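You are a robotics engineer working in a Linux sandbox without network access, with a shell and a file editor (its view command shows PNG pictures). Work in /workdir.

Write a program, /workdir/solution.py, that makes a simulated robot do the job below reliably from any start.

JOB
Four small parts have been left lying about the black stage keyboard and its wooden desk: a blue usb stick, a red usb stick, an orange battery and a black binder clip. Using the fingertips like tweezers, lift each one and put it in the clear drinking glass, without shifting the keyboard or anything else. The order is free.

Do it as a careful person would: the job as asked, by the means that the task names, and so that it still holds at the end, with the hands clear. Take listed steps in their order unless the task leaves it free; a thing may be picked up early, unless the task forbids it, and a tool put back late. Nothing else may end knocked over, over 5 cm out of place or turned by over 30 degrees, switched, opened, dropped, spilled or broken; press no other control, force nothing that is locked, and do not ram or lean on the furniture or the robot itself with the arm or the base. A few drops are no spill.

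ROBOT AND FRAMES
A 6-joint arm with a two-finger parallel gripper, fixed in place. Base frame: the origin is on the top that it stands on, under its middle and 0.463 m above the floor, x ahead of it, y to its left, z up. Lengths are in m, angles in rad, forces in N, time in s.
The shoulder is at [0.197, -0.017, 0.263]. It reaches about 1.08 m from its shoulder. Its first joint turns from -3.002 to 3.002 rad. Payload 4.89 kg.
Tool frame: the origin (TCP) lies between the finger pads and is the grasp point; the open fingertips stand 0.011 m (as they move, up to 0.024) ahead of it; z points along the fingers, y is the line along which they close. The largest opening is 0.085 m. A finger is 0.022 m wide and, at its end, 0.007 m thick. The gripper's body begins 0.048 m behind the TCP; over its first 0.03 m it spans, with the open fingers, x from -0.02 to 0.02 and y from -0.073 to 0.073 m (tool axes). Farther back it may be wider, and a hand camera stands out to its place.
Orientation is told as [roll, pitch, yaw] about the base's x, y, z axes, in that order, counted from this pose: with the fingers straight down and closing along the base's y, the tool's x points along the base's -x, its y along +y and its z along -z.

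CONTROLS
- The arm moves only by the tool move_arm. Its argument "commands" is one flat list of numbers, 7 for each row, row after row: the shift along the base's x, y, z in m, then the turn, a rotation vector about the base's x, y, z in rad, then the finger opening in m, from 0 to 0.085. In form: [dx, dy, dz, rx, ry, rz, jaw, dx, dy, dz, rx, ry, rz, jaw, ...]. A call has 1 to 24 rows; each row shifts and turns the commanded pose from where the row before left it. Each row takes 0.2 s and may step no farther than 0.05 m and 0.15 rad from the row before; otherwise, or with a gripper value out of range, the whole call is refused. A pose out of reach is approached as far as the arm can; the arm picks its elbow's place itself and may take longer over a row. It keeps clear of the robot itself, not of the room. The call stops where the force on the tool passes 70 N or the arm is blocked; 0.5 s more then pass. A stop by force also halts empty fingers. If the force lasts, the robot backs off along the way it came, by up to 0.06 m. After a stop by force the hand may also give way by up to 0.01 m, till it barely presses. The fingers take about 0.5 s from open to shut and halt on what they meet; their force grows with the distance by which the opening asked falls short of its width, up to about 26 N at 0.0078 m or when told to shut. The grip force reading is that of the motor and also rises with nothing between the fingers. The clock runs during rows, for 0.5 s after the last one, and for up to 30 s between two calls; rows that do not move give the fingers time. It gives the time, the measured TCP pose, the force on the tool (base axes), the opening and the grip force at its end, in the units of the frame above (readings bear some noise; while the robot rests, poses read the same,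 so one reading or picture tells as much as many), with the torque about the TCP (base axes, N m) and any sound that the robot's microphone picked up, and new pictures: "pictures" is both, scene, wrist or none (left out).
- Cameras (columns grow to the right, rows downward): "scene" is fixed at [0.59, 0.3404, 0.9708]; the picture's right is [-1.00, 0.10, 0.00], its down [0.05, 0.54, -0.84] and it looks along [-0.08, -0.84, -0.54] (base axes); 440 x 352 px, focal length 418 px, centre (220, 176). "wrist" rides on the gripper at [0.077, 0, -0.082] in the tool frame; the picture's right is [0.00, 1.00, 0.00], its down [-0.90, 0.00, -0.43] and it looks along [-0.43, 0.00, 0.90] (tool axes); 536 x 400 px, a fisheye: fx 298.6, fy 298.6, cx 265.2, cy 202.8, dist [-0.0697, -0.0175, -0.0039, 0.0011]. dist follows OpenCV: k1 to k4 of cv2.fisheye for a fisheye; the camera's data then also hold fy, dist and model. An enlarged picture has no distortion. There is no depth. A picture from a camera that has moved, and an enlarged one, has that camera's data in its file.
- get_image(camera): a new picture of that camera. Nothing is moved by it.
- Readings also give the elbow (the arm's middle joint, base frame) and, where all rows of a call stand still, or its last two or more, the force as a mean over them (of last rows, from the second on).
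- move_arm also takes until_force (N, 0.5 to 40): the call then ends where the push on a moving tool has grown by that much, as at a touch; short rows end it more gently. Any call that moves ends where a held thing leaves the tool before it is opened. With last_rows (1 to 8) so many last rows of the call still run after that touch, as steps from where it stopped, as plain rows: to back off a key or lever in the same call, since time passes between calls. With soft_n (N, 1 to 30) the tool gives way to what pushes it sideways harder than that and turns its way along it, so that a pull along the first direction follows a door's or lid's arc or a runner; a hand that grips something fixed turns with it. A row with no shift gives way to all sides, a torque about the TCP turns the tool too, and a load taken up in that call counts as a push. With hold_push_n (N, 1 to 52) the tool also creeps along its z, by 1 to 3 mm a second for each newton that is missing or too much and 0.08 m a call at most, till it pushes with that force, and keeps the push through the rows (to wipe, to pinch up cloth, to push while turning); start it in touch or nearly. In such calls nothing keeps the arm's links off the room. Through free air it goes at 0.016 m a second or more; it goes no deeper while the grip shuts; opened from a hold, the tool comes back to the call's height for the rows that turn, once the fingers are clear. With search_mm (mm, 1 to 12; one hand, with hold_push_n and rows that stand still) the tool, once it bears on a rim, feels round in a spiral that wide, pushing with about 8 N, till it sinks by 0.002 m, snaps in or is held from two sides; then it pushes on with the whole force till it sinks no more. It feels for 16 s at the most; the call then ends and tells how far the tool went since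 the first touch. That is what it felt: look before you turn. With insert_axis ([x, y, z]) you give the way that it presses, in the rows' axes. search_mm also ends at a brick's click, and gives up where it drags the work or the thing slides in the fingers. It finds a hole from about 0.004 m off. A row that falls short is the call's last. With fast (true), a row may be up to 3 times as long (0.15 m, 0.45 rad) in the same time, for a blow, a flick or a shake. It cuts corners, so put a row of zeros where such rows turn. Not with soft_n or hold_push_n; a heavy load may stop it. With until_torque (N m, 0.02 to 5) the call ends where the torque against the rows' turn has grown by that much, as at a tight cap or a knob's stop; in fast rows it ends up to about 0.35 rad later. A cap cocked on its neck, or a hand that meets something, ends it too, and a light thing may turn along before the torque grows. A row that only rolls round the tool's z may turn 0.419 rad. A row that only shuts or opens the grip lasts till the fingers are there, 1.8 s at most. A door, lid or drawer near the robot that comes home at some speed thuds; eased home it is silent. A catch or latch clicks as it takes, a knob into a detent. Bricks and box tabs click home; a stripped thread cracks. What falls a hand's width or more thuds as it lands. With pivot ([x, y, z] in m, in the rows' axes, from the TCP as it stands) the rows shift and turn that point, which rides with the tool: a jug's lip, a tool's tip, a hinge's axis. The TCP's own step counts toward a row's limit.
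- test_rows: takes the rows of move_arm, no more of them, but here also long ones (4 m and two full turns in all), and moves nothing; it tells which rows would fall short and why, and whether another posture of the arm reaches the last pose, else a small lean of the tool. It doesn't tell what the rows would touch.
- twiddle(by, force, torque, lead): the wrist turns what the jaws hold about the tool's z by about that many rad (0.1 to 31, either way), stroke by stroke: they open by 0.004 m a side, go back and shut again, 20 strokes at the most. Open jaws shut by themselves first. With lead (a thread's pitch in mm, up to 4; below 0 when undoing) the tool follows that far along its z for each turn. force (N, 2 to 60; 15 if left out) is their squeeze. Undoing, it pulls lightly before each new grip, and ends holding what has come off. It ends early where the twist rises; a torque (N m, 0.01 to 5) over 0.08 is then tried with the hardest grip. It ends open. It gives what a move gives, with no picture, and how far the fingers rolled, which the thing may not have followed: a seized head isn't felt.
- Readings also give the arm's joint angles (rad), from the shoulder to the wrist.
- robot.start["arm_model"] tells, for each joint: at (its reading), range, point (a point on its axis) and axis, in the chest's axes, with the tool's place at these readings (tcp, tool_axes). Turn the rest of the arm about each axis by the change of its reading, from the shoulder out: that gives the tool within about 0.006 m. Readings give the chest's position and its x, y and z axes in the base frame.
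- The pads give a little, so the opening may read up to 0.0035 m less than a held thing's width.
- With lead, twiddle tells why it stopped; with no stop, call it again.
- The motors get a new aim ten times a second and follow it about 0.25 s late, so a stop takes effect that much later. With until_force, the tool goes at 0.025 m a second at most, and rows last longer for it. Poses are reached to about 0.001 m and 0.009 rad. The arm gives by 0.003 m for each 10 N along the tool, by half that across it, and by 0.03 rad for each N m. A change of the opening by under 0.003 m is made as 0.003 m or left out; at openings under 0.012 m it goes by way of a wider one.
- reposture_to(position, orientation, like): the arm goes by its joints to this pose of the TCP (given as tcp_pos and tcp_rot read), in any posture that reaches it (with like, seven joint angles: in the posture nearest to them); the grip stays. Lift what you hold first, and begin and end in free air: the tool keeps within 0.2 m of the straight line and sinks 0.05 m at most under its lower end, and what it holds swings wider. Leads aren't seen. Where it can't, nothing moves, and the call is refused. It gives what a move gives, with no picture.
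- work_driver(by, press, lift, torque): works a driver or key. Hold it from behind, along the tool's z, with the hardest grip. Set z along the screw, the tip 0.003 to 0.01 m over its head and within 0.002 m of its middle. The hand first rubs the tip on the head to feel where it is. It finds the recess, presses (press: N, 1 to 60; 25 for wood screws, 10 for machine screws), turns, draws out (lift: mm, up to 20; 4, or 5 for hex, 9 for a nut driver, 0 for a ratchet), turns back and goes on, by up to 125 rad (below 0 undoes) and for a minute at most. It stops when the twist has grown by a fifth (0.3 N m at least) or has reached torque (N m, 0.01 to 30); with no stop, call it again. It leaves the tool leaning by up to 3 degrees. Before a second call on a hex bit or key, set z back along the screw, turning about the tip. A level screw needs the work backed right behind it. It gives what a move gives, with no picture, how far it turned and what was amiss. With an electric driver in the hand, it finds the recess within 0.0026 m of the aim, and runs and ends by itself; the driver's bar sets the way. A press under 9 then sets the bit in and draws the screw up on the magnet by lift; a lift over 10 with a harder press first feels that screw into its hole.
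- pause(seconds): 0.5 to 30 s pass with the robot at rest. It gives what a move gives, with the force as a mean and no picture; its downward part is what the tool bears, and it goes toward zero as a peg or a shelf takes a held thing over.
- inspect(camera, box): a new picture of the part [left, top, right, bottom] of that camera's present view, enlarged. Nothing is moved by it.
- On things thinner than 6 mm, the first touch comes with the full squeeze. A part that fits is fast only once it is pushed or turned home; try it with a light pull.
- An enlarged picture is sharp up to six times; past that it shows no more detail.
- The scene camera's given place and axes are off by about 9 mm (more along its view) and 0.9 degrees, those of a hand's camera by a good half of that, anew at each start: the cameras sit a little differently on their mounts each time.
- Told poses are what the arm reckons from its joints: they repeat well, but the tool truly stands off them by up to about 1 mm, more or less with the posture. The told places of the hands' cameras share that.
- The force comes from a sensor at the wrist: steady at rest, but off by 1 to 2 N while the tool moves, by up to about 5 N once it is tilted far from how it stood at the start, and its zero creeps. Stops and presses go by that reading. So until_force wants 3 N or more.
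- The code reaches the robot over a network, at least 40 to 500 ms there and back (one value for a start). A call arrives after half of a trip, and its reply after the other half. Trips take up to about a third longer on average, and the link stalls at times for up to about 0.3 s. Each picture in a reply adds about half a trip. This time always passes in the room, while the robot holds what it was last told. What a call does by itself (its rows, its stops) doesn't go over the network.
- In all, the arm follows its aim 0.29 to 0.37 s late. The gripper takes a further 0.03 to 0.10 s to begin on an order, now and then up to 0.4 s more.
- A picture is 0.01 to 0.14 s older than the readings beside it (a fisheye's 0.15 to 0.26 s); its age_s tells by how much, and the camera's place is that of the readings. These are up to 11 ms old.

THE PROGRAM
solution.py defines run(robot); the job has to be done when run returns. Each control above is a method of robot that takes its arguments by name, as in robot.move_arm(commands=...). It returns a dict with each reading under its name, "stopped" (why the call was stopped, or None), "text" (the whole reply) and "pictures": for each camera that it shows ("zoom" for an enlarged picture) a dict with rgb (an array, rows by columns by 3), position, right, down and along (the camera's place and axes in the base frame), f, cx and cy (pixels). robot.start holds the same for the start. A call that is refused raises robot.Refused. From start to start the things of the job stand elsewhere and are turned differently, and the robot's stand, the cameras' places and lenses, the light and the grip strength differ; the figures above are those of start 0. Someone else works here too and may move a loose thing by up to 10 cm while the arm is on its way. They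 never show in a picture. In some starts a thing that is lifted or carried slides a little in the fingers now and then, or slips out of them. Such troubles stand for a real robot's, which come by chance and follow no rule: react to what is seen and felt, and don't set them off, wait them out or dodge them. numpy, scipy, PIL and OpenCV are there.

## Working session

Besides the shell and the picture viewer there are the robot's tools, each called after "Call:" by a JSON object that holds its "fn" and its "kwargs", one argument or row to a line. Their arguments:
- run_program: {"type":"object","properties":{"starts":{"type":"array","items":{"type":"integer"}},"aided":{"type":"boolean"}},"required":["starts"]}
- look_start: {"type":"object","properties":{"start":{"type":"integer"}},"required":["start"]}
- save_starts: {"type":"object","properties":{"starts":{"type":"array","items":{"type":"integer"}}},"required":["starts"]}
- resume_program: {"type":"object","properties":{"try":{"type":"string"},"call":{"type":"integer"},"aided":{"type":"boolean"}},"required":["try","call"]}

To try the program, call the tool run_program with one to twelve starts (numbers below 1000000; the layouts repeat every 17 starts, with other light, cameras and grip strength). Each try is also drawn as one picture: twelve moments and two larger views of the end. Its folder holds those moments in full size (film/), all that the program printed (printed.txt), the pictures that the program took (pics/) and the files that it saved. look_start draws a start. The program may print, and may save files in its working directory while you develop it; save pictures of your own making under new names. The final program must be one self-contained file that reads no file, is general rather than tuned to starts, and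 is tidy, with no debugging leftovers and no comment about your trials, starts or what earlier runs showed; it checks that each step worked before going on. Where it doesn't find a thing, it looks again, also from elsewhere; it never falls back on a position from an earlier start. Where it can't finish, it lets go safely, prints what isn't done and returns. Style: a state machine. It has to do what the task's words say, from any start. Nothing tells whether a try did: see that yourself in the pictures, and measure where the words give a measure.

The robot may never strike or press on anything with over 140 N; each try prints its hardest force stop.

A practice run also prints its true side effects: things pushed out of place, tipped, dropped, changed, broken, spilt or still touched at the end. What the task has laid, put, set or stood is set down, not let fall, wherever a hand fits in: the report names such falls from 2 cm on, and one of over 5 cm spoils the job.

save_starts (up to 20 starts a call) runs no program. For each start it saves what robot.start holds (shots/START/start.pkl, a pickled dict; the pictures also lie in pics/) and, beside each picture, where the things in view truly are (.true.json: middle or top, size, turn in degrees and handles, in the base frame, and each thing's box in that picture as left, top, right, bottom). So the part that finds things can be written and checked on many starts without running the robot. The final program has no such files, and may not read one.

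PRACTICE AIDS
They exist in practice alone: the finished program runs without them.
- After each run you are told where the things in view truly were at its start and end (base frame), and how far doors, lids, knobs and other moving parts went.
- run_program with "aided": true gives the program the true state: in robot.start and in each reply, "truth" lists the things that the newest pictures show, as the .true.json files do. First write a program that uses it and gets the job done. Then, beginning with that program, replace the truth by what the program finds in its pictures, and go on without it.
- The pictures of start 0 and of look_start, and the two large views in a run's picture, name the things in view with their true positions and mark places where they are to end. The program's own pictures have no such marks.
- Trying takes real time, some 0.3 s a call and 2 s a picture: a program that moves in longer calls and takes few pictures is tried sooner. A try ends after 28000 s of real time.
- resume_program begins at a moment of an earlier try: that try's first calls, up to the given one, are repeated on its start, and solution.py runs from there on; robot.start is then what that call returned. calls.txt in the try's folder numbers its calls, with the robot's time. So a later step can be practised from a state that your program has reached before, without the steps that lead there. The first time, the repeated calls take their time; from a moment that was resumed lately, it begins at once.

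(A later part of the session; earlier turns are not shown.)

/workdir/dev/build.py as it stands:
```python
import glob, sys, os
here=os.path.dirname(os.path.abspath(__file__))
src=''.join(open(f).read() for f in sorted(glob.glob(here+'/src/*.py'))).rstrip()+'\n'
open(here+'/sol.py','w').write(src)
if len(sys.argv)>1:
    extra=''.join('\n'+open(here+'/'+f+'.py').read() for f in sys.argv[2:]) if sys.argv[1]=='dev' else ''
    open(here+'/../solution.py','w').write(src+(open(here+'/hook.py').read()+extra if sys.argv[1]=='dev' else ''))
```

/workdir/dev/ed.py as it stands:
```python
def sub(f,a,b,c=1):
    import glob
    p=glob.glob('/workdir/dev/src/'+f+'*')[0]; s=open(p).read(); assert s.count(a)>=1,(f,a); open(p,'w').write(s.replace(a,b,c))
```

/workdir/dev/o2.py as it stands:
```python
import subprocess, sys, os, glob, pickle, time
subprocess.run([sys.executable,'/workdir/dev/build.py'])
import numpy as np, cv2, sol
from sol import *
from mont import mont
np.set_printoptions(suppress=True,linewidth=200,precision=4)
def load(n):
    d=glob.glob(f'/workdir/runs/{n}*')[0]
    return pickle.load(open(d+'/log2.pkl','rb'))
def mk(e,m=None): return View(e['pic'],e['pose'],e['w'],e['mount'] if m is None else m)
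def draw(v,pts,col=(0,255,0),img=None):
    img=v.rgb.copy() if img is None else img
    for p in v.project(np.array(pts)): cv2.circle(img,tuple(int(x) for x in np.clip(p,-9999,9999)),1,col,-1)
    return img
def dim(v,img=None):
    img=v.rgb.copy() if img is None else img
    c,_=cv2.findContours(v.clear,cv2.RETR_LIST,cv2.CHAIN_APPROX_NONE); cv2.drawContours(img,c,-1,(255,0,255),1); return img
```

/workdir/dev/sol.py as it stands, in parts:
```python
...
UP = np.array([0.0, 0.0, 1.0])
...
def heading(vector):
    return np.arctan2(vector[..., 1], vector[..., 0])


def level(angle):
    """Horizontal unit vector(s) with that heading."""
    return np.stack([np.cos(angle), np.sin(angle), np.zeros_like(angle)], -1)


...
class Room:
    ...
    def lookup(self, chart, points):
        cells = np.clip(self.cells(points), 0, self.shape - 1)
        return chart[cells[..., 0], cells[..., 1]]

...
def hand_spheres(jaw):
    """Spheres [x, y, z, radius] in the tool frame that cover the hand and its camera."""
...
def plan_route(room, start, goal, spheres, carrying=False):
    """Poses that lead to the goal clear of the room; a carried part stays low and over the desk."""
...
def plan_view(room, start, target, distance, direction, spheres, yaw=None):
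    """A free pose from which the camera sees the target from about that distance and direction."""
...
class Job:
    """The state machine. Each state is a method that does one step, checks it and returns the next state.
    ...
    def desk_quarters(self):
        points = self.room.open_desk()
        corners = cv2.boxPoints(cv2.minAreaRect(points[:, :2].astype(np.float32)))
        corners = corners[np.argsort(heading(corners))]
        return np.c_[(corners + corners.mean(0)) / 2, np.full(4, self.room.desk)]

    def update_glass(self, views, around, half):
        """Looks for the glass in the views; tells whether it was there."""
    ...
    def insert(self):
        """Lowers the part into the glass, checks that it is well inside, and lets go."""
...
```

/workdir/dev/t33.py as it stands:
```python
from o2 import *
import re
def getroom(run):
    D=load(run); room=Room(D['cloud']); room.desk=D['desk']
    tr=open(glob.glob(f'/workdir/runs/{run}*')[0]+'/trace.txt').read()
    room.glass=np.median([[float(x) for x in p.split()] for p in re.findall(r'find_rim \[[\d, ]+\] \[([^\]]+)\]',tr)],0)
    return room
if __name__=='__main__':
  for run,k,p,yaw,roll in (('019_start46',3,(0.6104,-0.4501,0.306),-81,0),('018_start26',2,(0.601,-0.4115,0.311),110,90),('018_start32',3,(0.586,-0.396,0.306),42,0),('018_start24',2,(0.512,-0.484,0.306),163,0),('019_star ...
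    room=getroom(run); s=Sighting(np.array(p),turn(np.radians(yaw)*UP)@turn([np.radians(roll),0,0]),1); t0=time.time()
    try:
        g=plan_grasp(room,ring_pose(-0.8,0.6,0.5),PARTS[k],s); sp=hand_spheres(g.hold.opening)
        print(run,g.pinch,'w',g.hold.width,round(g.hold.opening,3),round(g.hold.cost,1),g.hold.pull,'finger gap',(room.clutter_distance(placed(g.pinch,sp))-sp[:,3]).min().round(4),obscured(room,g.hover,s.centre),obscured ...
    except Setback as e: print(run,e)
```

View /workdir/runs/031_start121/film.png

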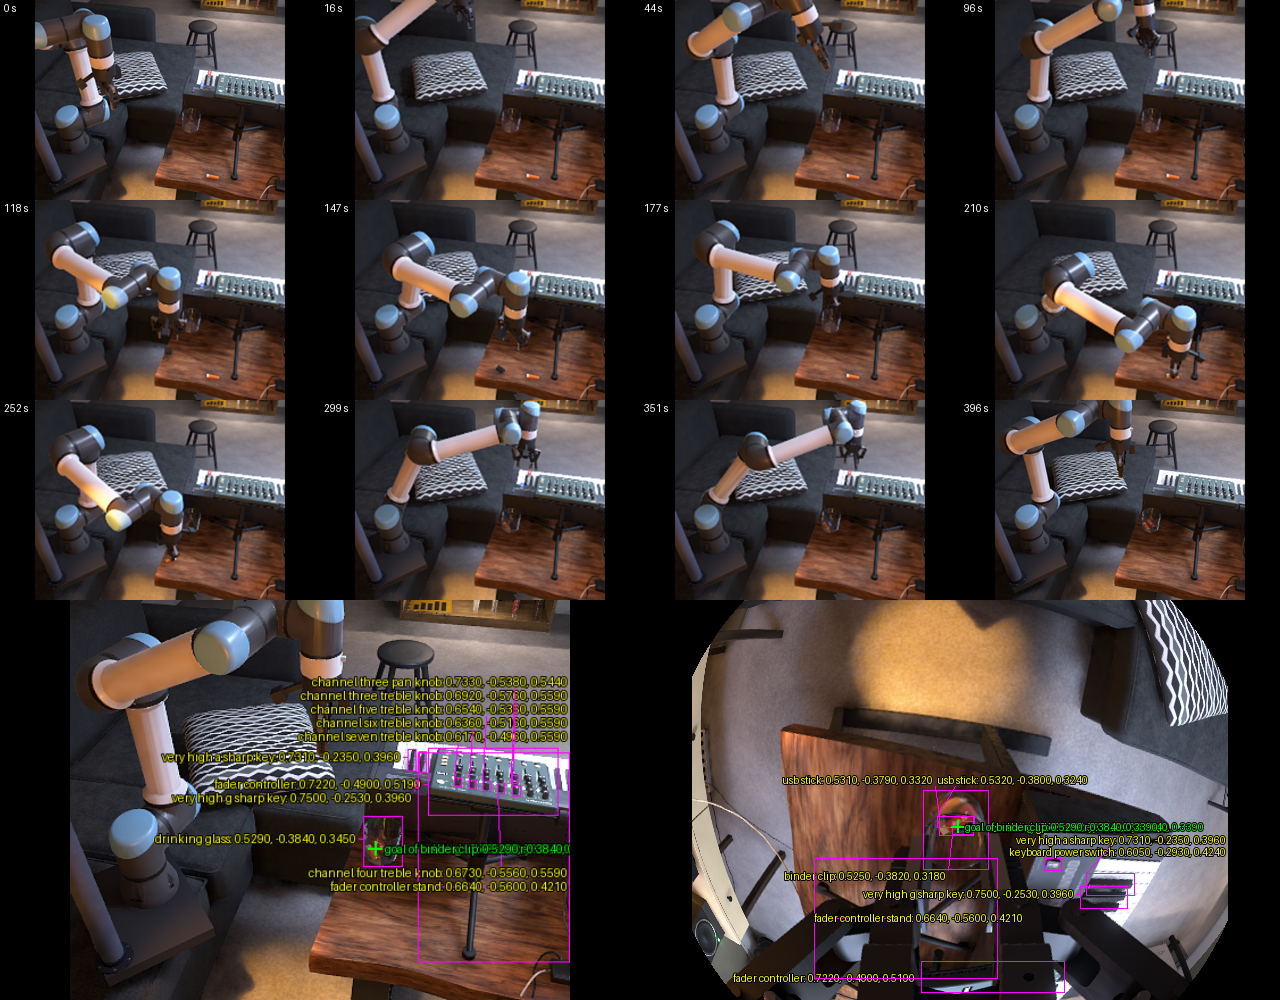

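```bash
cd /workdir/dev; python - <<'E'
from ed import sub
sub('e','''        rounds = [(0.15, UP), (0.3, UP), (0.3, UP - 0.6 * level(heading(self.room.middle)))]
        for (distance, direction), target in product(rounds[self.arm.held is None:], targets):
''','''        rounds = [(0.3, UP), (0.3, UP - 0.6 * level(heading(self.room.middle)))]
        if self.arm.held is not None:
            rounds.insert(0, (0.15, UP))
        for (distance, direction), target in product(rounds, targets):
''')
E
awk 'length>120' src/*.py
cat > t51.py <<'E'
from t33 import *
# low glass-search views: can they be planned, and does the false rim stay away?
for run in ('031_start116','031_start110','031_start112','031_start121'):
    room=getroom(run); j=Job.__new__(Job); j.room=room
    sp=np.r_[hand_spheres(0.018),np.c_[[(x,y,z) for x in (-0.03,0.025) for y in (-0.009,0.009) for z in (0.016,0.024)],np.zeros(8)]]
    start=np.r_[room.glass+0.046*UP,0,0,-2.0]
    for t in [room.glass,*j.desk_quarters()]:
        p=plan_view(room,start,t,0.15,UP,sp); plan_route(room,start,p,sp,True); start=p
        print(run,t,p,room.lookup(room.inland,p[:3]).round(3))
room=getroom('031_start116'); L=load('031_start116')['log']; j.room=room
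for n in (52,54,50,67): print(n,j.update_glass([mk(L[n])],room.glass,0.12),room.glass)
E
python t51.py
```

```text
031_start116 [ 0.5349 -0.3562  0.3869] [ 0.4878 -0.3938  0.4418  0.1768 -0.1768 -2.5062] 0.054
031_start116 [ 0.3722 -0.5323  0.3019] [ 0.3242 -0.5689  0.4331  0.1768 -0.1768 -2.5357] 0.025
031_start116 [ 0.4934 -0.6766  0.3019] [ 0.433  -0.6739  0.4329 -0.     -0.25   -3.2033] 0.016
031_start116 [ 0.6475 -0.5472  0.3019] [ 0.5688 -0.5551  0.4409 -0.     -0.75   -2.9641] 0.077
031_start116 [ 0.5263 -0.4029  0.3019] [ 0.4662 -0.3976  0.433  -0.     -0.25   -3.2596] 0.039
031_start110 [ 0.432  -0.4859  0.3868] [ 0.3873 -0.5266  0.4416  0.1768 -0.1768 -2.4191] 0.07
031_start110 [ 0.3743 -0.5315  0.3018] [ 0.3264 -0.5682  0.4328  0.1768 -0.1768 -2.5323] -0.002
031_start110 [ 0.5015 -0.6721  0.3018] [ 0.4411 -0.6699  0.4327 -0.     -0.25   -3.1923] 0.034
031_start110 [ 0.6475 -0.54    0.3018] [ 0.5688 -0.5482  0.4407 -0.     -0.75   -2.9576] 0.076
031_start110 [ 0.5203 -0.3994  0.3018] [ 0.4602 -0.394   0.4328 -0.     -0.25   -3.2609] 0.028
031_start112 [ 0.4348 -0.4821  0.3877] [ 0.3903 -0.523   0.4425  0.1768 -0.1768 -2.4119] 0.036
031_start112 [ 0.3614 -0.5935  0.3027] [ 0.322  -0.6393  0.4313  0.1768 -0.1768 -2.2551] 0.021
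031_start112 [ 0.4714 -0.7035  0.3027] [ 0.4112 -0.699   0.4313 -0.     -0.25   -3.243 ] 0.05
031_start112 [ 0.6154 -0.5595  0.3027] [ 0.5563 -0.601   0.4316 -0.     -0.75   -1.9691] 0.09
031_start112 [ 0.5054 -0.4495  0.3027] [ 0.4549 -0.4819  0.4315  0.1768 -0.1768 -2.6457] 0.042
031_start121 [ 0.5287 -0.3839  0.3872] [ 0.4685 -0.3797  0.442  -0.     -0.25   -3.2343] 0.025
031_start121 [ 0.3737 -0.5299  0.3022] [ 0.3135 -0.5264  0.4333 -0.     -0.25   -3.219 ] 0.042
031_start121 [ 0.4964 -0.6739  0.3022] [ 0.4361 -0.6713  0.4332 -0.     -0.25   -3.1984] 0.03
031_start121 [ 0.6478 -0.545   0.3022] [ 0.5778 -0.5788  0.4403  0.5303 -0.5303 -2.9619] 0.053
031_start121 [ 0.5251 -0.401   0.3022] [ 0.465  -0.3957  0.4333 -0.     -0.25   -3.2584] 0.036
52 False [ 0.5349 -0.3562  0.3869]
54 False [ 0.5349 -0.3562  0.3869]
50 True [ 0.5361 -0.3566  0.3869]
67 True [ 0.5345 -0.3574  0.3869]
```

```bash
cd /workdir/dev; python build.py final; cp -r src src_032; python -c "import ast;ast.parse(open('/workdir/solution.py').read())"; tail -5 ../solution.py; grep -n "open(\|pickle\|truth" ../solution.py; rm -f ../runs/01[0-8]*/log2.pkl.bak
```

```text
        return None


def run(robot):
    Job(robot).run()
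```

Call:
{"fn": "run_program", "kwargs": {
  "starts": [122,123,124,125,126,127,128,129,130,131,132,133],
  "aided": false
}}

```text
start 122: the program ran to its end; ended at 262 s after 146 calls; force stops 0; side effects: none; picture: runs/032_start122/film.png
truly, at the start (base frame, m): usb stick middle [0.637, -0.31, 0.419], turned 135.0 degrees; drinking glass middle [0.419, -0.426, 0.345], turned -141.0 degrees; usb stick middle [0.754, -0.229, 0.401], turned 131.0 degrees; rechargeable battery middle [0.403, -0.686, 0.309], turned 135.0 degrees; binder clip middle [0.287, -0.569, 0.31], turned -152.0 degrees; keyboard power switch middle [0.57, -0.328, 0.424], turned to 11.0 degrees (shut -11.0, open 11.0); white master button middle [0.557, -0.509, 0.552], slid to -0.0 (shut 0.0, open 0.002); channel seven treble knob middle [0.582, -0.531, 0.559], turned to 135.0 degrees (shut 0.0, open 270.0); channel seven bass knob middle [0.602, -0.512, 0.552], turned to 195.0 degrees (shut 0.0, open 270.0); controller play button middle [0.629, -0.442, 0.526], slid to -0.0 (shut 0.0, open 0.002); channel seven pan knob middle [0.623, -0.493, 0.544], turned to 135.0 degrees (shut 0.0, open 270.0); controller stop button middle [0.644, -0.428, 0.52], slid to -0.0 (shut 0.0, open 0.002); channel six treble knob middle [0.6, -0.551, 0.559], turned to 165.0 degrees (shut 0.0, open 270.0)
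truly, at the end (base frame, m): usb stick middle [0.43, -0.418, 0.328], turned 147.0 degrees; drinking glass middle [0.42, -0.426, 0.345], turned -141.0 degrees; usb stick middle [0.425, -0.411, 0.335], turned 156.0 degrees; rechargeable battery middle [0.429, -0.429, 0.323], turned -179.0 degrees; binder clip middle [0.416, -0.432, 0.318], turned -149.0 degrees; white master button middle [0.557, -0.509, 0.552], slid to -0.0 (shut 0.0, open 0.002); channel seven treble knob middle [0.582, -0.531, 0.559], turned to 135.0 degrees (shut 0.0, open 270.0); channel seven bass knob middle [0.602, -0.512, 0.552], turned to 195.0 degrees (shut 0.0, open 270.0); keyboard power switch middle [0.57, -0.328, 0.424], turned to 11.0 degrees (shut -11.0, open 11.0); controller play button middle [0.629, -0.442, 0.526], slid to -0.0 (shut 0.0, open 0.002); channel seven pan knob middle [0.623, -0.493, 0.544], turned to 135.0 degrees (shut 0.0, open 270.0); controller stop button middle [0.644, -0.428, 0.52], slid to -0.0 (shut 0.0, open 0.002); channel six treble knob middle [0.6, -0.551, 0.559], turned to 165.0 degrees (shut 0.0, open 270.0); channel seven fader middle [0.64, -0.477, 0.536], slid to 0.06 (shut 0.0, open 0.06); channel six bass knob middle [0.621, -0.532, 0.552], turned to 225.0 degrees (shut 0.0, open 270.0); controller record button middle [0.659, -0.414, 0.515], slid to -0.0 (shut 0.0, open 0.002)
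truly, parts that move: keyboard power switch turns from -11 (shut) to 11 (open) degrees: 11 at the start, 11 to 11 on the way, 11 at the end; white master button slides from 0 (shut) to 2 (open) mm: -0 at the start, -0 to -0 on the way, -0 at the end; channel seven treble knob turns from 0 (shut) to 270 (open) degrees: 135 at the start, 135 to 135 on the way, 135 at the end; channel seven bass knob turns from 0 (shut) to 270 (open) degrees: 195 at the start, 195 to 195 on the way, 195 at the end; controller play button slides from 0 (shut) to 2 (open) mm: -0 at the start, -0 to -0 on the way, -0 at the end; channel seven pan knob turns from 0 (shut) to 270 (open) degrees: 135 at the start, 135 to 135 on the way, 135 at the end; controller stop button slides from 0 (shut) to 2 (open) mm: -0 at the start, -0 to -0 on the way, -0 at the end; channel six treble knob turns from 0 (shut) to 270 (open) degrees: 165 at the start, 165 to 165 on the way, 165 at the end
binder clip: in the glass
battery: in the glass
blue USB stick: in the glass
red USB stick: in the glass

start 123: the program ran to its end; ended at 406 s after 232 calls; force stops 0; side effects: none; picture: runs/032_start123/film.png
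truly, at the start (base frame, m): usb stick middle [0.673, -0.275, 0.419], turned 135.0 degrees; drinking glass middle [0.504, -0.347, 0.345], turned 132.0 degrees; usb stick middle [0.79, -0.194, 0.401], turned 131.0 degrees; rechargeable battery middle [0.438, -0.651, 0.309], turned 135.0 degrees; binder clip middle [0.353, -0.489, 0.31], turned 135.0 degrees; white master button middle [0.592, -0.473, 0.552], slid to -0.0 (shut 0.0, open 0.002)
truly, at the end (base frame, m): usb stick middle [0.502, -0.332, 0.326], turned 132.0 degrees; drinking glass middle [0.504, -0.347, 0.345], turned 132.0 degrees; usb stick middle [0.513, -0.351, 0.341], turned 82.0 degrees; rechargeable battery middle [0.495, -0.345, 0.323], turned 139.0 degrees; binder clip middle [0.505, -0.354, 0.318], turned 100.0 degrees; white master button middle [0.592, -0.473, 0.552], slid to -0.0 (shut 0.0, open 0.002); keyboard power switch middle [0.605, -0.293, 0.424], turned to 11.0 degrees (shut -11.0, open 11.0); controller play button middle [0.665, -0.407, 0.526], slid to -0.0 (shut 0.0, open 0.002); channel seven treble knob middle [0.617, -0.496, 0.559], turned to 135.0 degrees (shut 0.0, open 270.0); channel seven bass knob middle [0.638, -0.477, 0.552], turned to 195.0 degrees (shut 0.0, open 270.0); controller stop button middle [0.68, -0.393, 0.52], slid to -0.0 (shut 0.0, open 0.002); channel seven pan knob middle [0.658, -0.458, 0.544], turned to 135.0 degrees (shut 0.0, open 270.0); controller record button middle [0.694, -0.379, 0.515], slid to -0.0 (shut 0.0, open 0.002); channel seven fader middle [0.676, -0.442, 0.536], slid to 0.06 (shut 0.0, open 0.06); channel six treble knob middle [0.636, -0.516, 0.559], turned to 165.0 degrees (shut 0.0, open 270.0); channel six bass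 knob middle [0.656, -0.497, 0.552], turned to 225.0 degrees (shut 0.0, open 270.0)
truly, parts that move: white master button slides from 0 (shut) to 2 (open) mm: -0 at the start, -0 to -0 on the way, -0 at the end; channel seven treble knob turns from 0 (shut) to 270 (open) degrees: 135 at the start, 135 to 135 on the way, 135 at the end; channel seven bass knob turns from 0 (shut) to 270 (open) degrees: 195 at the start, 195 to 195 on the way, 195 at the end; channel six treble knob turns from 0 (shut) to 270 (open) degrees: 165 at the start, 165 to 165 on the way, 165 at the end; channel seven pan knob turns from 0 (shut) to 270 (open) degrees: 135 at the start, 135 to 135 on the way, 135 at the end; channel six bass knob turns from 0 (shut) to 270 (open) degrees: 225 at the start, 225 to 225 on the way, 225 at the end; channel five treble knob turns from 0 (shut) to 270 (open) degrees: 195 at the start, 195 to 195 on the way, 195 at the end; controller play button slides from 0 (shut) to 2 (open) mm: -0 at the start, -0 to -0 on the way, -0 at the end
approach: the binder clip has been moved
carry: the red USB stick slipped out of the fingers
pinch: the fingers didn't close on the red USB stick as they should
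approach: the red USB stick has been moved
binder clip: in the glass
battery: in the glass
blue USB stick: in the glass
red USB stick: in the glass

start 124: the program ran to its end; ended at 289 s after 150 calls; force stops 0; side effects: none; picture: runs/032_start124/film.png
truly, at the start (base frame, m): usb stick middle [0.673, -0.346, 0.419], turned 135.0 degrees; drinking glass middle [0.489, -0.473, 0.345], turned -143.0 degrees; usb stick middle [0.79, -0.264, 0.401], turned 131.0 degrees; rechargeable battery middle [0.438, -0.721, 0.309], turned 135.0 degrees; binder clip middle [0.322, -0.62, 0.31], turned 103.0 degrees; keyboard power switch middle [0.605, -0.363, 0.424], turned to 11.0 degrees (shut -11.0, open 11.0); highest c key middle [0.727, -0.264, 0.384], turned to -0.0 degrees (shut 0.0, open 2.0); very high a sharp key middle [0.731, -0.305, 0.396], turned to -0.0 degrees (shut 0.0, open 3.0); very high b key middle [0.748, -0.273, 0.384], turned to -0.0 degrees (shut 0.0, open 2.0); very high g sharp key middle [0.75, -0.324, 0.396], turned to -0.0 degrees (shut 0.0, open 3.0); very high a key middle [0.766, -0.29, 0.384], turned to -0.0 degrees (shut 0.0, open 2.0); controller stop button middle [0.68, -0.463, 0.52], slid to -0.0 (shut 0.0, open 0.002); controller play button middle [0.665, -0.477, 0.526], slid to -0.0 (shut 0.0, open 0.002); very high g key middle [0.784, -0.308, 0.384], turned to -0.0 degrees (shut 0.0, open 2.0); very high f sharp key middle [0.769, -0.343, 0.396], turned to -0.0 degrees (shut 0.0, open 3.0)
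truly, at the end (base frame, m): usb stick middle [0.484, -0.456, 0.314], turned -73.0 degrees; drinking glass middle [0.489, -0.473, 0.345], turned -143.0 degrees; usb stick middle [0.48, -0.46, 0.322], turned 110.0 degrees; rechargeable battery middle [0.484, -0.482, 0.327], turned -178.0 degrees; binder clip middle [0.485, -0.482, 0.318], turned 91.0 degrees; keyboard power switch middle [0.605, -0.363, 0.424], turned to 11.0 degrees (shut -11.0, open 11.0); channel seven treble knob middle [0.617, -0.566, 0.559], turned to 135.0 degrees (shut 0.0, open 270.0); controller play button middle [0.665, -0.477, 0.526], slid to -0.0 (shut 0.0, open 0.002); channel seven bass knob middle [0.638, -0.547, 0.552], turned to 195.0 degrees (shut 0.0, open 270.0); channel seven pan knob middle [0.658, -0.528, 0.544], turned to 135.0 degrees (shut 0.0, open 270.0); channel seven fader middle [0.676, -0.512, 0.536], slid to 0.06 (shut 0.0, open 0.06); channel six treble knob middle [0.636, -0.587, 0.559], turned to 165.0 degrees (shut 0.0, open 270.0); channel six bass knob middle [0.656, -0.568, 0.552], turned to 225.0 degrees (shut 0.0, open 270.0); channel six pan knob middle [0.677, -0.549, 0.544], turned to 135.0 degrees (shut 0.0, open 270.0); channel six fader middle [0.694, -0.532, 0.536], slid to 0.06 (shut 0.0, open 0.06); channel five treble knob middle [0.654, -0.607, 0.559], turned to 195.0 degrees (shut 0.0, open 270.0)
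truly, parts that move: keyboard power switch turns from -11 (shut) to 11 (open) degrees: 11 at the start, 11 to 11 on the way, 11 at the end; highest c key turns from 0 (shut) to 2 (open) degrees: -0 at the start, -0 to -0 on the way, -0 at the end; very high a sharp key turns from 0 (shut) to 3 (open) degrees: -0 at the start, -0 to -0 on the way, -0 at the end; very high b key turns from 0 (shut) to 2 (open) degrees: -0 at the start, -0 to -0 on the way, -0 at the end; very high g sharp key turns from 0 (shut) to 3 (open) degrees: -0 at the start, -0 to -0 on the way, -0 at the end; very high a key turns from 0 (shut) to 2 (open) degrees: -0 at the start, -0 to 0.1 on the way, -0 at the end; controller stop button slides from 0 (shut) to 2 (open) mm: -0 at the start, -0 to -0 on the way, -0 at the end; controller play button slides from 0 (shut) to 2 (open) mm: -0 at the start, -0 to -0 on the way, -0 at the end
binder clip: in the glass
battery: in the glass
blue USB stick: in the glass
red USB stick: in the glass

start 125: the program ran to its end; ended at 293 s after 148 calls; force stops 0; side effects: none; picture: runs/032_start125/film.png
truly, at the start (base frame, m): usb stick middle [0.673, -0.275, 0.419], turned 135.0 degrees; drinking glass middle [0.514, -0.405, 0.345], turned -27.0 degrees; usb stick middle [0.79, -0.194, 0.401], turned 131.0 degrees; rechargeable battery middle [0.438, -0.651, 0.309], turned 135.0 degrees; binder clip middle [0.353, -0.514, 0.31], turned 134.0 degrees; keyboard power switch middle [0.605, -0.293, 0.424], turned to 11.0 degrees (shut -11.0, open 11.0); channel seven treble knob middle [0.617, -0.496, 0.559], turned to 135.0 degrees (shut 0.0, open 270.0); channel seven bass knob middle [0.638, -0.477, 0.552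], turned to 195.0 degrees (shut 0.0, open 270.0); channel seven pan knob middle [0.658, -0.458, 0.544], turned to 135.0 degrees (shut 0.0, open 270.0); channel six treble knob middle [0.636, -0.516, 0.559], turned to 165.0 degrees (shut 0.0, open 270.0); channel six bass knob middle [0.656, -0.497, 0.552], turned to 225.0 degrees (shut 0.0, open 270.0); channel six pan knob middle [0.677, -0.478, 0.544], turned to 135.0 degrees (shut 0.0, open 270.0)
truly, at the end (base frame, m): usb stick middle [0.517, -0.408, 0.332], turned 93.0 degrees; drinking glass middle [0.514, -0.405, 0.345], turned -27.0 degrees; usb stick middle [0.511, -0.388, 0.33], turned -178.0 degrees; rechargeable battery middle [0.496, -0.407, 0.323], turned -86.0 degrees; binder clip middle [0.51, -0.405, 0.318], turned 102.0 degrees; channel seven treble knob middle [0.617, -0.496, 0.559], turned to 135.0 degrees (shut 0.0, open 270.0); keyboard power switch middle [0.605, -0.293, 0.424], turned to 11.0 degrees (shut -11.0, open 11.0); channel seven bass knob middle [0.638, -0.477, 0.552], turned to 195.0 degrees (shut 0.0, open 270.0); channel seven pan knob middle [0.658, -0.458, 0.544], turned to 135.0 degrees (shut 0.0, open 270.0); channel six treble knob middle [0.636, -0.516, 0.559], turned to 165.0 degrees (shut 0.0, open 270.0); channel six bass knob middle [0.656, -0.497, 0.552], turned to 225.0 degrees (shut 0.0, open 270.0); channel six pan knob middle [0.677, -0.478, 0.544], turned to 135.0 degrees (shut 0.0, open 270.0); channel six fader middle [0.694, -0.462, 0.536], slid to 0.06 (shut 0.0, open 0.06); channel five treble knob middle [0.654, -0.536, 0.559], turned to 195.0 degrees (shut 0.0, open 270.0); channel five bass knob middle [0.675, -0.517, 0.552], turned to 135.0 degrees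 (shut 0.0, open 270.0); channel five pan knob middle [0.695, -0.498, 0.544], turned to 135.0 degrees (shut 0.0, open 270.0)
truly, parts that move: keyboard power switch turns from -11 (shut) to 11 (open) degrees: 11 at the start, 11 to 11 on the way, 11 at the end; channel seven treble knob turns from 0 (shut) to 270 (open) degrees: 135 at the start, 135 to 135 on the way, 135 at the end; channel seven bass knob turns from 0 (shut) to 270 (open) degrees: 195 at the start, 195 to 195 on the way, 195 at the end; channel seven pan knob turns from 0 (shut) to 270 (open) degrees: 135 at the start, 135 to 135 on the way, 135 at the end; channel six treble knob turns from 0 (shut) to 270 (open) degrees: 165 at the start, 165 to 165 on the way, 165 at the end; channel six bass knob turns from 0 (shut) to 270 (open) degrees: 225 at the start, 225 to 225 on the way, 225 at the end; channel six pan knob turns from 0 (shut) to 270 (open) degrees: 135 at the start, 135 to 135 on the way, 135 at the end; channel five treble knob turns from 0 (shut) to 270 (open) degrees: 195 at the start, 195 to 195 on the way, 195 at the end
binder clip: in the glass
battery: in the glass
blue USB stick: in the glass
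red USB stick: in the glass

start 126: the program ran to its end; ended at 296 s after 146 calls; force stops 0; side effects: none; picture: runs/032_start126/film.png
truly, at the start (base frame, m): usb stick middle [0.673, -0.346, 0.419], turned 135.0 degrees; drinking glass middle [0.454, -0.468, 0.345], turned -98.0 degrees; usb stick middle [0.79, -0.264, 0.401], turned 131.0 degrees; rechargeable battery middle [0.438, -0.721, 0.309], turned 135.0 degrees; binder clip middle [0.329, -0.582, 0.31], turned 55.0 degrees; keyboard power switch middle [0.605, -0.363, 0.424], turned to 11.0 degrees (shut -11.0, open 11.0); white master button middle [0.592, -0.544, 0.552], slid to -0.0 (shut 0.0, open 0.002)
truly, at the end (base frame, m): usb stick middle [0.461, -0.455, 0.328], turned 144.0 degrees; drinking glass middle [0.454, -0.468, 0.345], turned -98.0 degrees; usb stick middle [0.463, -0.456, 0.338], turned 141.0 degrees; rechargeable battery middle [0.447, -0.462, 0.324], turned 142.0 degrees; binder clip middle [0.457, -0.471, 0.318], turned 47.0 degrees; white master button middle [0.592, -0.544, 0.552], slid to -0.0 (shut 0.0, open 0.002); keyboard power switch middle [0.605, -0.363, 0.424], turned to 11.0 degrees (shut -11.0, open 11.0); channel seven treble knob middle [0.617, -0.566, 0.559], turned to 135.0 degrees (shut 0.0, open 270.0); channel seven bass knob middle [0.638, -0.547, 0.552], turned to 195.0 degrees (shut 0.0, open 270.0); controller play button middle [0.665, -0.477, 0.526], slid to -0.0 (shut 0.0, open 0.002); channel seven pan knob middle [0.658, -0.528, 0.544], turned to 135.0 degrees (shut 0.0, open 270.0); controller stop button middle [0.68, -0.463, 0.52], slid to -0.0 (shut 0.0, open 0.002); channel six treble knob middle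 [0.636, -0.587, 0.559], turned to 165.0 degrees (shut 0.0, open 270.0); channel seven fader middle [0.676, -0.512, 0.536], slid to 0.06 (shut 0.0, open 0.06); controller record button middle [0.694, -0.45, 0.515], slid to -0.0 (shut 0.0, open 0.002); channel six bass knob middle [0.656, -0.568, 0.552], turned to 225.0 degrees (shut 0.0, open 270.0)
truly, parts that move: keyboard power switch turns from -11 (shut) to 11 (open) degrees: 11 at the start, 11 to 11 on the way, 11 at the end; white master button slides from 0 (shut) to 2 (open) mm: -0 at the start, -0 to -0 on the way, -0 at the end; channel seven treble knob turns from 0 (shut) to 270 (open) degrees: 135 at the start, 135 to 135 on the way, 135 at the end; channel seven bass knob turns from 0 (shut) to 270 (open) degrees: 195 at the start, 195 to 195 on the way, 195 at the end; channel six treble knob turns from 0 (shut) to 270 (open) degrees: 165 at the start, 165 to 165 on the way, 165 at the end; channel seven pan knob turns from 0 (shut) to 270 (open) degrees: 135 at the start, 135 to 135 on the way, 135 at the end; controller play button slides from 0 (shut) to 2 (open) mm: -0 at the start, -0 to -0 on the way, -0 at the end; channel six bass knob turns from 0 (shut) to 270 (open) degrees: 225 at the start, 225 to 225 on the way, 225 at the end
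binder clip: in the glass
battery: in the glass
blue USB stick: in the glass
red USB stick: in the glass

start 127: the program ran to its end; ended at 333 s after 148 calls; force stops 0; side effects: none; picture: runs/032_start127/film.png
truly, at the start (base frame, m): usb stick middle [0.673, -0.275, 0.419], turned 135.0 degrees; drinking glass middle [0.432, -0.487, 0.345], turned -4.0 degrees; usb stick middle [0.79, -0.194, 0.401], turned 131.0 degrees; rechargeable battery middle [0.438, -0.651, 0.309], turned 135.0 degrees; binder clip middle [0.342, -0.572, 0.31], turned -56.0 degrees; keyboard power switch middle [0.605, -0.293, 0.424], turned to 11.0 degrees (shut -11.0, open 11.0)
truly, at the end (base frame, m): usb stick middle [0.438, -0.483, 0.331], turned 134.0 degrees; drinking glass middle [0.432, -0.487, 0.345], turned -4.0 degrees; usb stick middle [0.435, -0.484, 0.339], turned 133.0 degrees; rechargeable battery middle [0.441, -0.472, 0.321], turned 149.0 degrees; binder clip middle [0.433, -0.491, 0.318], turned -65.0 degrees; channel seven treble knob middle [0.617, -0.496, 0.559], turned to 135.0 degrees (shut 0.0, open 270.0); channel seven bass knob middle [0.638, -0.477, 0.552], turned to 195.0 degrees (shut 0.0, open 270.0); channel six treble knob middle [0.636, -0.516, 0.559], turned to 165.0 degrees (shut 0.0, open 270.0); channel six bass knob middle [0.656, -0.497, 0.552], turned to 225.0 degrees (shut 0.0, open 270.0); keyboard power switch middle [0.605, -0.293, 0.424], turned to 11.0 degrees (shut -11.0, open 11.0); channel seven fader middle [0.676, -0.442, 0.536], slid to 0.06 (shut 0.0, open 0.06); channel five treble knob middle [0.654, -0.536, 0.559], turned to 195.0 degrees (shut 0.0, open 270.0); controller stop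 button middle [0.68, -0.393, 0.52], slid to -0.0 (shut 0.0, open 0.002); channel five bass knob middle [0.675, -0.517, 0.552], turned to 135.0 degrees (shut 0.0, open 270.0); controller record button middle [0.694, -0.379, 0.515], slid to -0.0 (shut 0.0, open 0.002); channel six fader middle [0.694, -0.462, 0.536], slid to 0.06 (shut 0.0, open 0.06)
truly, parts that move: keyboard power switch turns from -11 (shut) to 11 (open) degrees: 11 at the start, 11 to 11 on the way, 11 at the end; highest c key turns from 0 (shut) to 2 (open) degrees: -0 at the start, -0 to -0 on the way, -0 at the end; very high b key turns from 0 (shut) to 2 (open) degrees: -0 at the start, -0 to -0 on the way, -0 at the end; very high a sharp key turns from 0 (shut) to 3 (open) degrees: -0 at the start, -0 to -0 on the way, -0 at the end; very high a key turns from 0 (shut) to 2 (open) degrees: -0 at the start, -0 to -0 on the way, -0 at the end; very high g sharp key turns from 0 (shut) to 3 (open) degrees: -0 at the start, -0 to -0 on the way, -0 at the end; very high g key turns from 0 (shut) to 2 (open) degrees: -0 at the start, -0 to -0 on the way, -0 at the end; controller play button slides from 0 (shut) to 2 (open) mm: -0 at the start, -0 to -0 on the way, -0 at the end
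binder clip: in the glass
battery: in the glass
blue USB stick: in the glass
red USB stick: in the glass

start 128: the program ran to its end; ended at 286 s after 155 calls; force stops 0; side effects: none; picture: runs/032_start128/film.png
truly, at the start (base frame, m): usb stick middle [0.673, -0.275, 0.419], turned 135.0 degrees; drinking glass middle [0.402, -0.503, 0.345], turned 166.0 degrees; usb stick middle [0.79, -0.194, 0.401], turned 131.0 degrees; rechargeable battery middle [0.438, -0.651, 0.309], turned 135.0 degrees; binder clip middle [0.28, -0.532, 0.31], turned 134.0 degrees; keyboard power switch middle [0.605, -0.293, 0.424], turned to 11.0 degrees (shut -11.0, open 11.0); highest c key middle [0.727, -0.194, 0.384], turned to -0.0 degrees (shut 0.0, open 2.0); very high a sharp key middle [0.731, -0.235, 0.396], turned to -0.0 degrees (shut 0.0, open 3.0); very high b key middle [0.748, -0.202, 0.384], turned to -0.0 degrees (shut 0.0, open 2.0); controller record button middle [0.694, -0.379, 0.515], slid to -0.0 (shut 0.0, open 0.002); controller stop button middle [0.68, -0.393, 0.52], slid to -0.0 (shut 0.0, open 0.002); very high g sharp key middle [0.75, -0.253, 0.396], turned to -0.0 degrees (shut 0.0, open 3.0); controller play button middle [0.665, -0.407, 0.526], slid to -0.0 (shut 0.0, open 0.002); very high f sharp key middle [0.769, -0.272, 0.396], turned to -0.0 degrees (shut 0.0, open 3.0); very high g key middle [0.784, -0.238, 0.384], turned to -0.0 degrees (shut 0.0, open 2.0); white master button middle [0.592, -0.473, 0.552], slid to -0.0 (shut 0.0, open 0.002)
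truly, at the end (base frame, m): usb stick middle [0.396, -0.507, 0.331], turned 134.0 degrees; drinking glass middle [0.402, -0.503, 0.345], turned 166.0 degrees; usb stick middle [0.408, -0.496, 0.335], turned 131.0 degrees; rechargeable battery middle [0.39, -0.515, 0.322], turned 133.0 degrees; binder clip middle [0.4, -0.5, 0.318], turned 130.0 degrees; channel six treble knob middle [0.636, -0.516, 0.559], turned to 165.0 degrees (shut 0.0, open 270.0); controller play button middle [0.665, -0.407, 0.526], slid to -0.0 (shut 0.0, open 0.002); channel five treble knob middle [0.654, -0.536, 0.559], turned to 195.0 degrees (shut 0.0, open 270.0); keyboard power switch middle [0.605, -0.293, 0.424], turned to 11.0 degrees (shut -11.0, open 11.0); controller stop button middle [0.68, -0.393, 0.52], slid to -0.0 (shut 0.0, open 0.002); channel four treble knob middle [0.673, -0.556, 0.559], turned to 225.0 degrees (shut 0.0, open 270.0); controller record button middle [0.694, -0.379, 0.515], slid to -0.0 (shut 0.0, open 0.002); channel three treble knob middle [0.692, -0.576, 0.559], turned to 135.0 degrees (shut 0.0, open 270.0); fader controller stand middle [0.664, -0.56, 0.421], turned 135.0 degrees; fader controller middle [0.722, -0.49, 0.519], turned 133.0 degrees; channel three bass knob middle [0.712, -0.557, 0.552], turned to 195.0 degrees (shut 0.0, open 270.0)
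truly, parts that move: keyboard power switch turns from -11 (shut) to 11 (open) degrees: 11 at the start, 11 to 11 on the way, 11 at the end; highest c key turns from 0 (shut) to 2 (open) degrees: -0 at the start, -0 to -0 on the way, -0 at the end; very high a sharp key turns from 0 (shut) to 3 (open) degrees: -0 at the start, -0 to -0 on the way, -0 at the end; very high b key turns from 0 (shut) to 2 (open) degrees: -0 at the start, -0 to -0 on the way, -0 at the end; controller record button slides from 0 (shut) to 2 (open) mm: -0 at the start, -0 to -0 on the way, -0 at the end; controller stop button slides from 0 (shut) to 2 (open) mm: -0 at the start, -0 to -0 on the way, -0 at the end; very high g sharp key turns from 0 (shut) to 3 (open) degrees: -0 at the start, -0 to -0 on the way, -0 at the end; controller play button slides from 0 (shut) to 2 (open) mm: -0 at the start, -0 to -0 on the way, -0 at the end
binder clip: in the glass
battery: in the glass
blue USB stick: in the glass
red USB stick: in the glass

start 129: the program ran to its end; ended at 310 s after 150 calls; force stops 0; side effects: none; picture: runs/032_start129/film.png
truly, at the start (base frame, m): usb stick middle [0.673, -0.346, 0.419], turned 135.0 degrees; drinking glass middle [0.436, -0.482, 0.345], turned 113.0 degrees; usb stick middle [0.79, -0.264, 0.401], turned 131.0 degrees; rechargeable battery middle [0.438, -0.721, 0.309], turned 135.0 degrees; binder clip middle [0.312, -0.644, 0.31], turned -130.0 degrees; keyboard power switch middle [0.605, -0.363, 0.424], turned to 11.0 degrees (shut -11.0, open 11.0)
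truly, at the end (base frame, m): usb stick middle [0.44, -0.501, 0.327], turned 114.0 degrees; drinking glass middle [0.436, -0.482, 0.345], turned 113.0 degrees; usb stick middle [0.452, -0.474, 0.329], turned 124.0 degrees; rechargeable battery middle [0.445, -0.484, 0.325], turned 133.0 degrees; binder clip middle [0.436, -0.483, 0.318], turned -115.0 degrees; keyboard power switch middle [0.605, -0.363, 0.424], turned to 11.0 degrees (shut -11.0, open 11.0); channel seven pan knob middle [0.658, -0.528, 0.544], turned to 135.0 degrees (shut 0.0, open 270.0); channel seven fader middle [0.676, -0.512, 0.536], slid to 0.06 (shut 0.0, open 0.06); channel six pan knob middle [0.677, -0.549, 0.544], turned to 135.0 degrees (shut 0.0, open 270.0); channel six fader middle [0.694, -0.532, 0.536], slid to 0.06 (shut 0.0, open 0.06); channel five fader middle [0.713, -0.553, 0.536], slid to 0.06 (shut 0.0, open 0.06); fader controller middle [0.722, -0.56, 0.519], turned 133.0 degrees; fader controller stand middle [0.664, -0.631, 0.421], turned 135.0 degrees; very high a sharp key middle [0.731, -0.305, 0.396], turned to -0.0 degrees (shut 0.0, open 3.0)
truly, parts that move: keyboard power switch turns from -11 (shut) to 11 (open) degrees: 11 at the start, 11 to 11 on the way, 11 at the end; highest c key turns from 0 (shut) to 2 (open) degrees: -0 at the start, -0 to -0 on the way, -0 at the end; very high a sharp key turns from 0 (shut) to 3 (open) degrees: -0 at the start, -0 to -0 on the way, -0 at the end; very high b key turns from 0 (shut) to 2 (open) degrees: -0 at the start, -0 to -0 on the way, -0 at the end; very high g sharp key turns from 0 (shut) to 3 (open) degrees: -0 at the start, -0 to -0 on the way, -0 at the end; very high a key turns from 0 (shut) to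 2 (open) degrees: -0 at the start, -0 to 0.1 on the way, -0 at the end; very high f sharp key turns from 0 (shut) to 3 (open) degrees: -0 at the start, -0 to -0 on the way, -0 at the end; very high g key turns from 0 (shut) to 2 (open) degrees: -0 at the start, -0 to -0 on the way, -0 at the end
binder clip: in the glass
battery: in the glass
blue USB stick: in the glass
red USB stick: in the glass

start 130: the program ran to its end; ended at 314 s after 155 calls; force stops 0; side effects: none; picture: runs/032_start130/film.png
truly, at the start (base frame, m): usb stick middle [0.673, -0.275, 0.419], turned 135.0 degrees; drinking glass middle [0.42, -0.427, 0.345], turned -88.0 degrees; usb stick middle [0.79, -0.194, 0.401], turned 131.0 degrees; rechargeable battery middle [0.438, -0.651, 0.309], turned 135.0 degrees; binder clip middle [0.33, -0.537, 0.31], turned -51.0 degrees; keyboard power switch middle [0.605, -0.293, 0.424], turned to 11.0 degrees (shut -11.0, open 11.0); highest c key middle [0.727, -0.194, 0.384], turned to -0.0 degrees (shut 0.0, open 2.0); very high b key middle [0.748, -0.202, 0.384], turned to -0.0 degrees (shut 0.0, open 2.0); very high a sharp key middle [0.731, -0.235, 0.396], turned to -0.0 degrees (shut 0.0, open 3.0); very high a key middle [0.766, -0.22, 0.384], turned to -0.0 degrees (shut 0.0, open 2.0)
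truly, at the end (base frame, m): usb stick middle [0.422, -0.423, 0.332], turned 139.0 degrees; drinking glass middle [0.42, -0.427, 0.345], turned -88.0 degrees; usb stick middle [0.42, -0.422, 0.34], turned 125.0 degrees; rechargeable battery middle [0.423, -0.414, 0.321], turned 150.0 degrees; binder clip middle [0.423, -0.433, 0.318], turned -66.0 degrees; white master button middle [0.592, -0.473, 0.552], slid to -0.0 (shut 0.0, open 0.002); channel seven treble knob middle [0.617, -0.496, 0.559], turned to 135.0 degrees (shut 0.0, open 270.0); channel seven bass knob middle [0.638, -0.477, 0.552], turned to 195.0 degrees (shut 0.0, open 270.0); channel six treble knob middle [0.636, -0.516, 0.559], turned to 165.0 degrees (shut 0.0, open 270.0); channel seven pan knob middle [0.658, -0.458, 0.544], turned to 135.0 degrees (shut 0.0, open 270.0); keyboard power switch middle [0.605, -0.293, 0.424], turned to 11.0 degrees (shut -11.0, open 11.0); channel six bass knob middle [0.656, -0.497, 0.552], turned to 225.0 degrees (shut 0.0, open 270.0); channel six pan knob middle [0.677, -0.478, 0.544], turned to 135.0 degrees (shut 0.0, open 270.0); channel five treble knob middle [0.654, -0.536, 0.559], turned to 195.0 degrees (shut 0.0, open 270.0); channel five bass knob middle [0.675, -0.517, 0.552], turned to 135.0 degrees (shut 0.0, open 270.0); channel five pan knob middle [0.695, -0.498, 0.544], turned to 135.0 degrees (shut 0.0, open 270.0)
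truly, parts that move: keyboard power switch turns from -11 (shut) to 11 (open) degrees: 11 at the start, 11 to 11 on the way, 11 at the end; highest c key turns from 0 (shut) to 2 (open) degrees: -0 at the start, -0 to -0 on the way, -0 at the end; very high b key turns from 0 (shut) to 2 (open) degrees: -0 at the start, -0 to -0 on the way, -0 at the end; very high a sharp key turns from 0 (shut) to 3 (open) degrees: -0 at the start, -0 to -0 on the way, -0 at the end; very high a key turns from 0 (shut) to 2 (open) degrees: -0 at the start, -0 to 0.1 on the way, -0 at the end; channel seven treble knob turns from 0 (shut) to 270 (open) degrees: 135 at the start, 135 to 135 on the way, 135 at the end; channel seven bass knob turns from 0 (shut) to 270 (open) degrees: 195 at the start, 195 to 195 on the way, 195 at the end; channel six treble knob turns from 0 (shut) to 270 (open) degrees: 165 at the start, 165 to 165 on the way, 165 at the end
insert: the glass isn't seen around the fingers
binder clip: in the glass
battery: in the glass
blue USB stick: in the glass
red USB stick: in the glass

start 131: the program ran to its end; ended at 294 s after 149 calls; force stops 0; side effects: none; picture: runs/032_start131/film.png
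truly, at the start (base frame, m): usb stick middle [0.673, -0.275, 0.419], turned 135.0 degrees; drinking glass middle [0.448, -0.434, 0.345], turned 63.0 degrees; usb stick middle [0.79, -0.194, 0.401], turned 131.0 degrees; rechargeable battery middle [0.438, -0.651, 0.309], turned 135.0 degrees; binder clip middle [0.337, -0.508, 0.31], turned -68.0 degrees; keyboard power switch middle [0.605, -0.293, 0.424], turned to 11.0 degrees (shut -11.0, open 11.0); channel seven treble knob middle [0.617, -0.496, 0.559], turned to 135.0 degrees (shut 0.0, open 270.0); channel seven bass knob middle [0.638, -0.477, 0.552], turned to 195.0 degrees (shut 0.0, open 270.0); channel seven pan knob middle [0.658, -0.458, 0.544], turned to 135.0 degrees (shut 0.0, open 270.0); channel seven fader middle [0.676, -0.442, 0.536], slid to 0.06 (shut 0.0, open 0.06); channel six treble knob middle [0.636, -0.516, 0.559], turned to 165.0 degrees (shut 0.0, open 270.0); channel six bass knob middle [0.656, -0.497, 0.552], turned to 225.0 degrees (shut 0.0, open 270.0); channel six pan knob middle [0.677, -0.478, 0.544], turned to 135.0 degrees (shut 0.0, open 270.0)
truly, at the end (base frame, m): usb stick middle [0.449, -0.433, 0.333], turned 133.0 degrees; drinking glass middle [0.448, -0.434, 0.345], turned 63.0 degrees; usb stick middle [0.45, -0.431, 0.341], turned 130.0 degrees; rechargeable battery middle [0.461, -0.422, 0.323], turned 133.0 degrees; binder clip middle [0.454, -0.432, 0.318], turned -68.0 degrees; channel seven treble knob middle [0.617, -0.496, 0.559], turned to 135.0 degrees (shut 0.0, open 270.0); channel seven bass knob middle [0.638, -0.477, 0.552], turned to 195.0 degrees (shut 0.0, open 270.0); channel seven pan knob middle [0.658, -0.458, 0.544], turned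 to 135.0 degrees (shut 0.0, open 270.0); channel six treble knob middle [0.636, -0.516, 0.559], turned to 165.0 degrees (shut 0.0, open 270.0); keyboard power switch middle [0.605, -0.293, 0.424], turned to 11.0 degrees (shut -11.0, open 11.0); channel six bass knob middle [0.656, -0.497, 0.552], turned to 225.0 degrees (shut 0.0, open 270.0); channel seven fader middle [0.676, -0.442, 0.536], slid to 0.06 (shut 0.0, open 0.06); channel six pan knob middle [0.677, -0.478, 0.544], turned to 135.0 degrees (shut 0.0, open 270.0); channel five treble knob middle [0.654, -0.536, 0.559], turned to 195.0 degrees (shut 0.0, open 270.0); channel five bass knob middle [0.675, -0.517, 0.552], turned to 135.0 degrees (shut 0.0, open 270.0); channel six fader middle [0.694, -0.462, 0.536], slid to 0.06 (shut 0.0, open 0.06)
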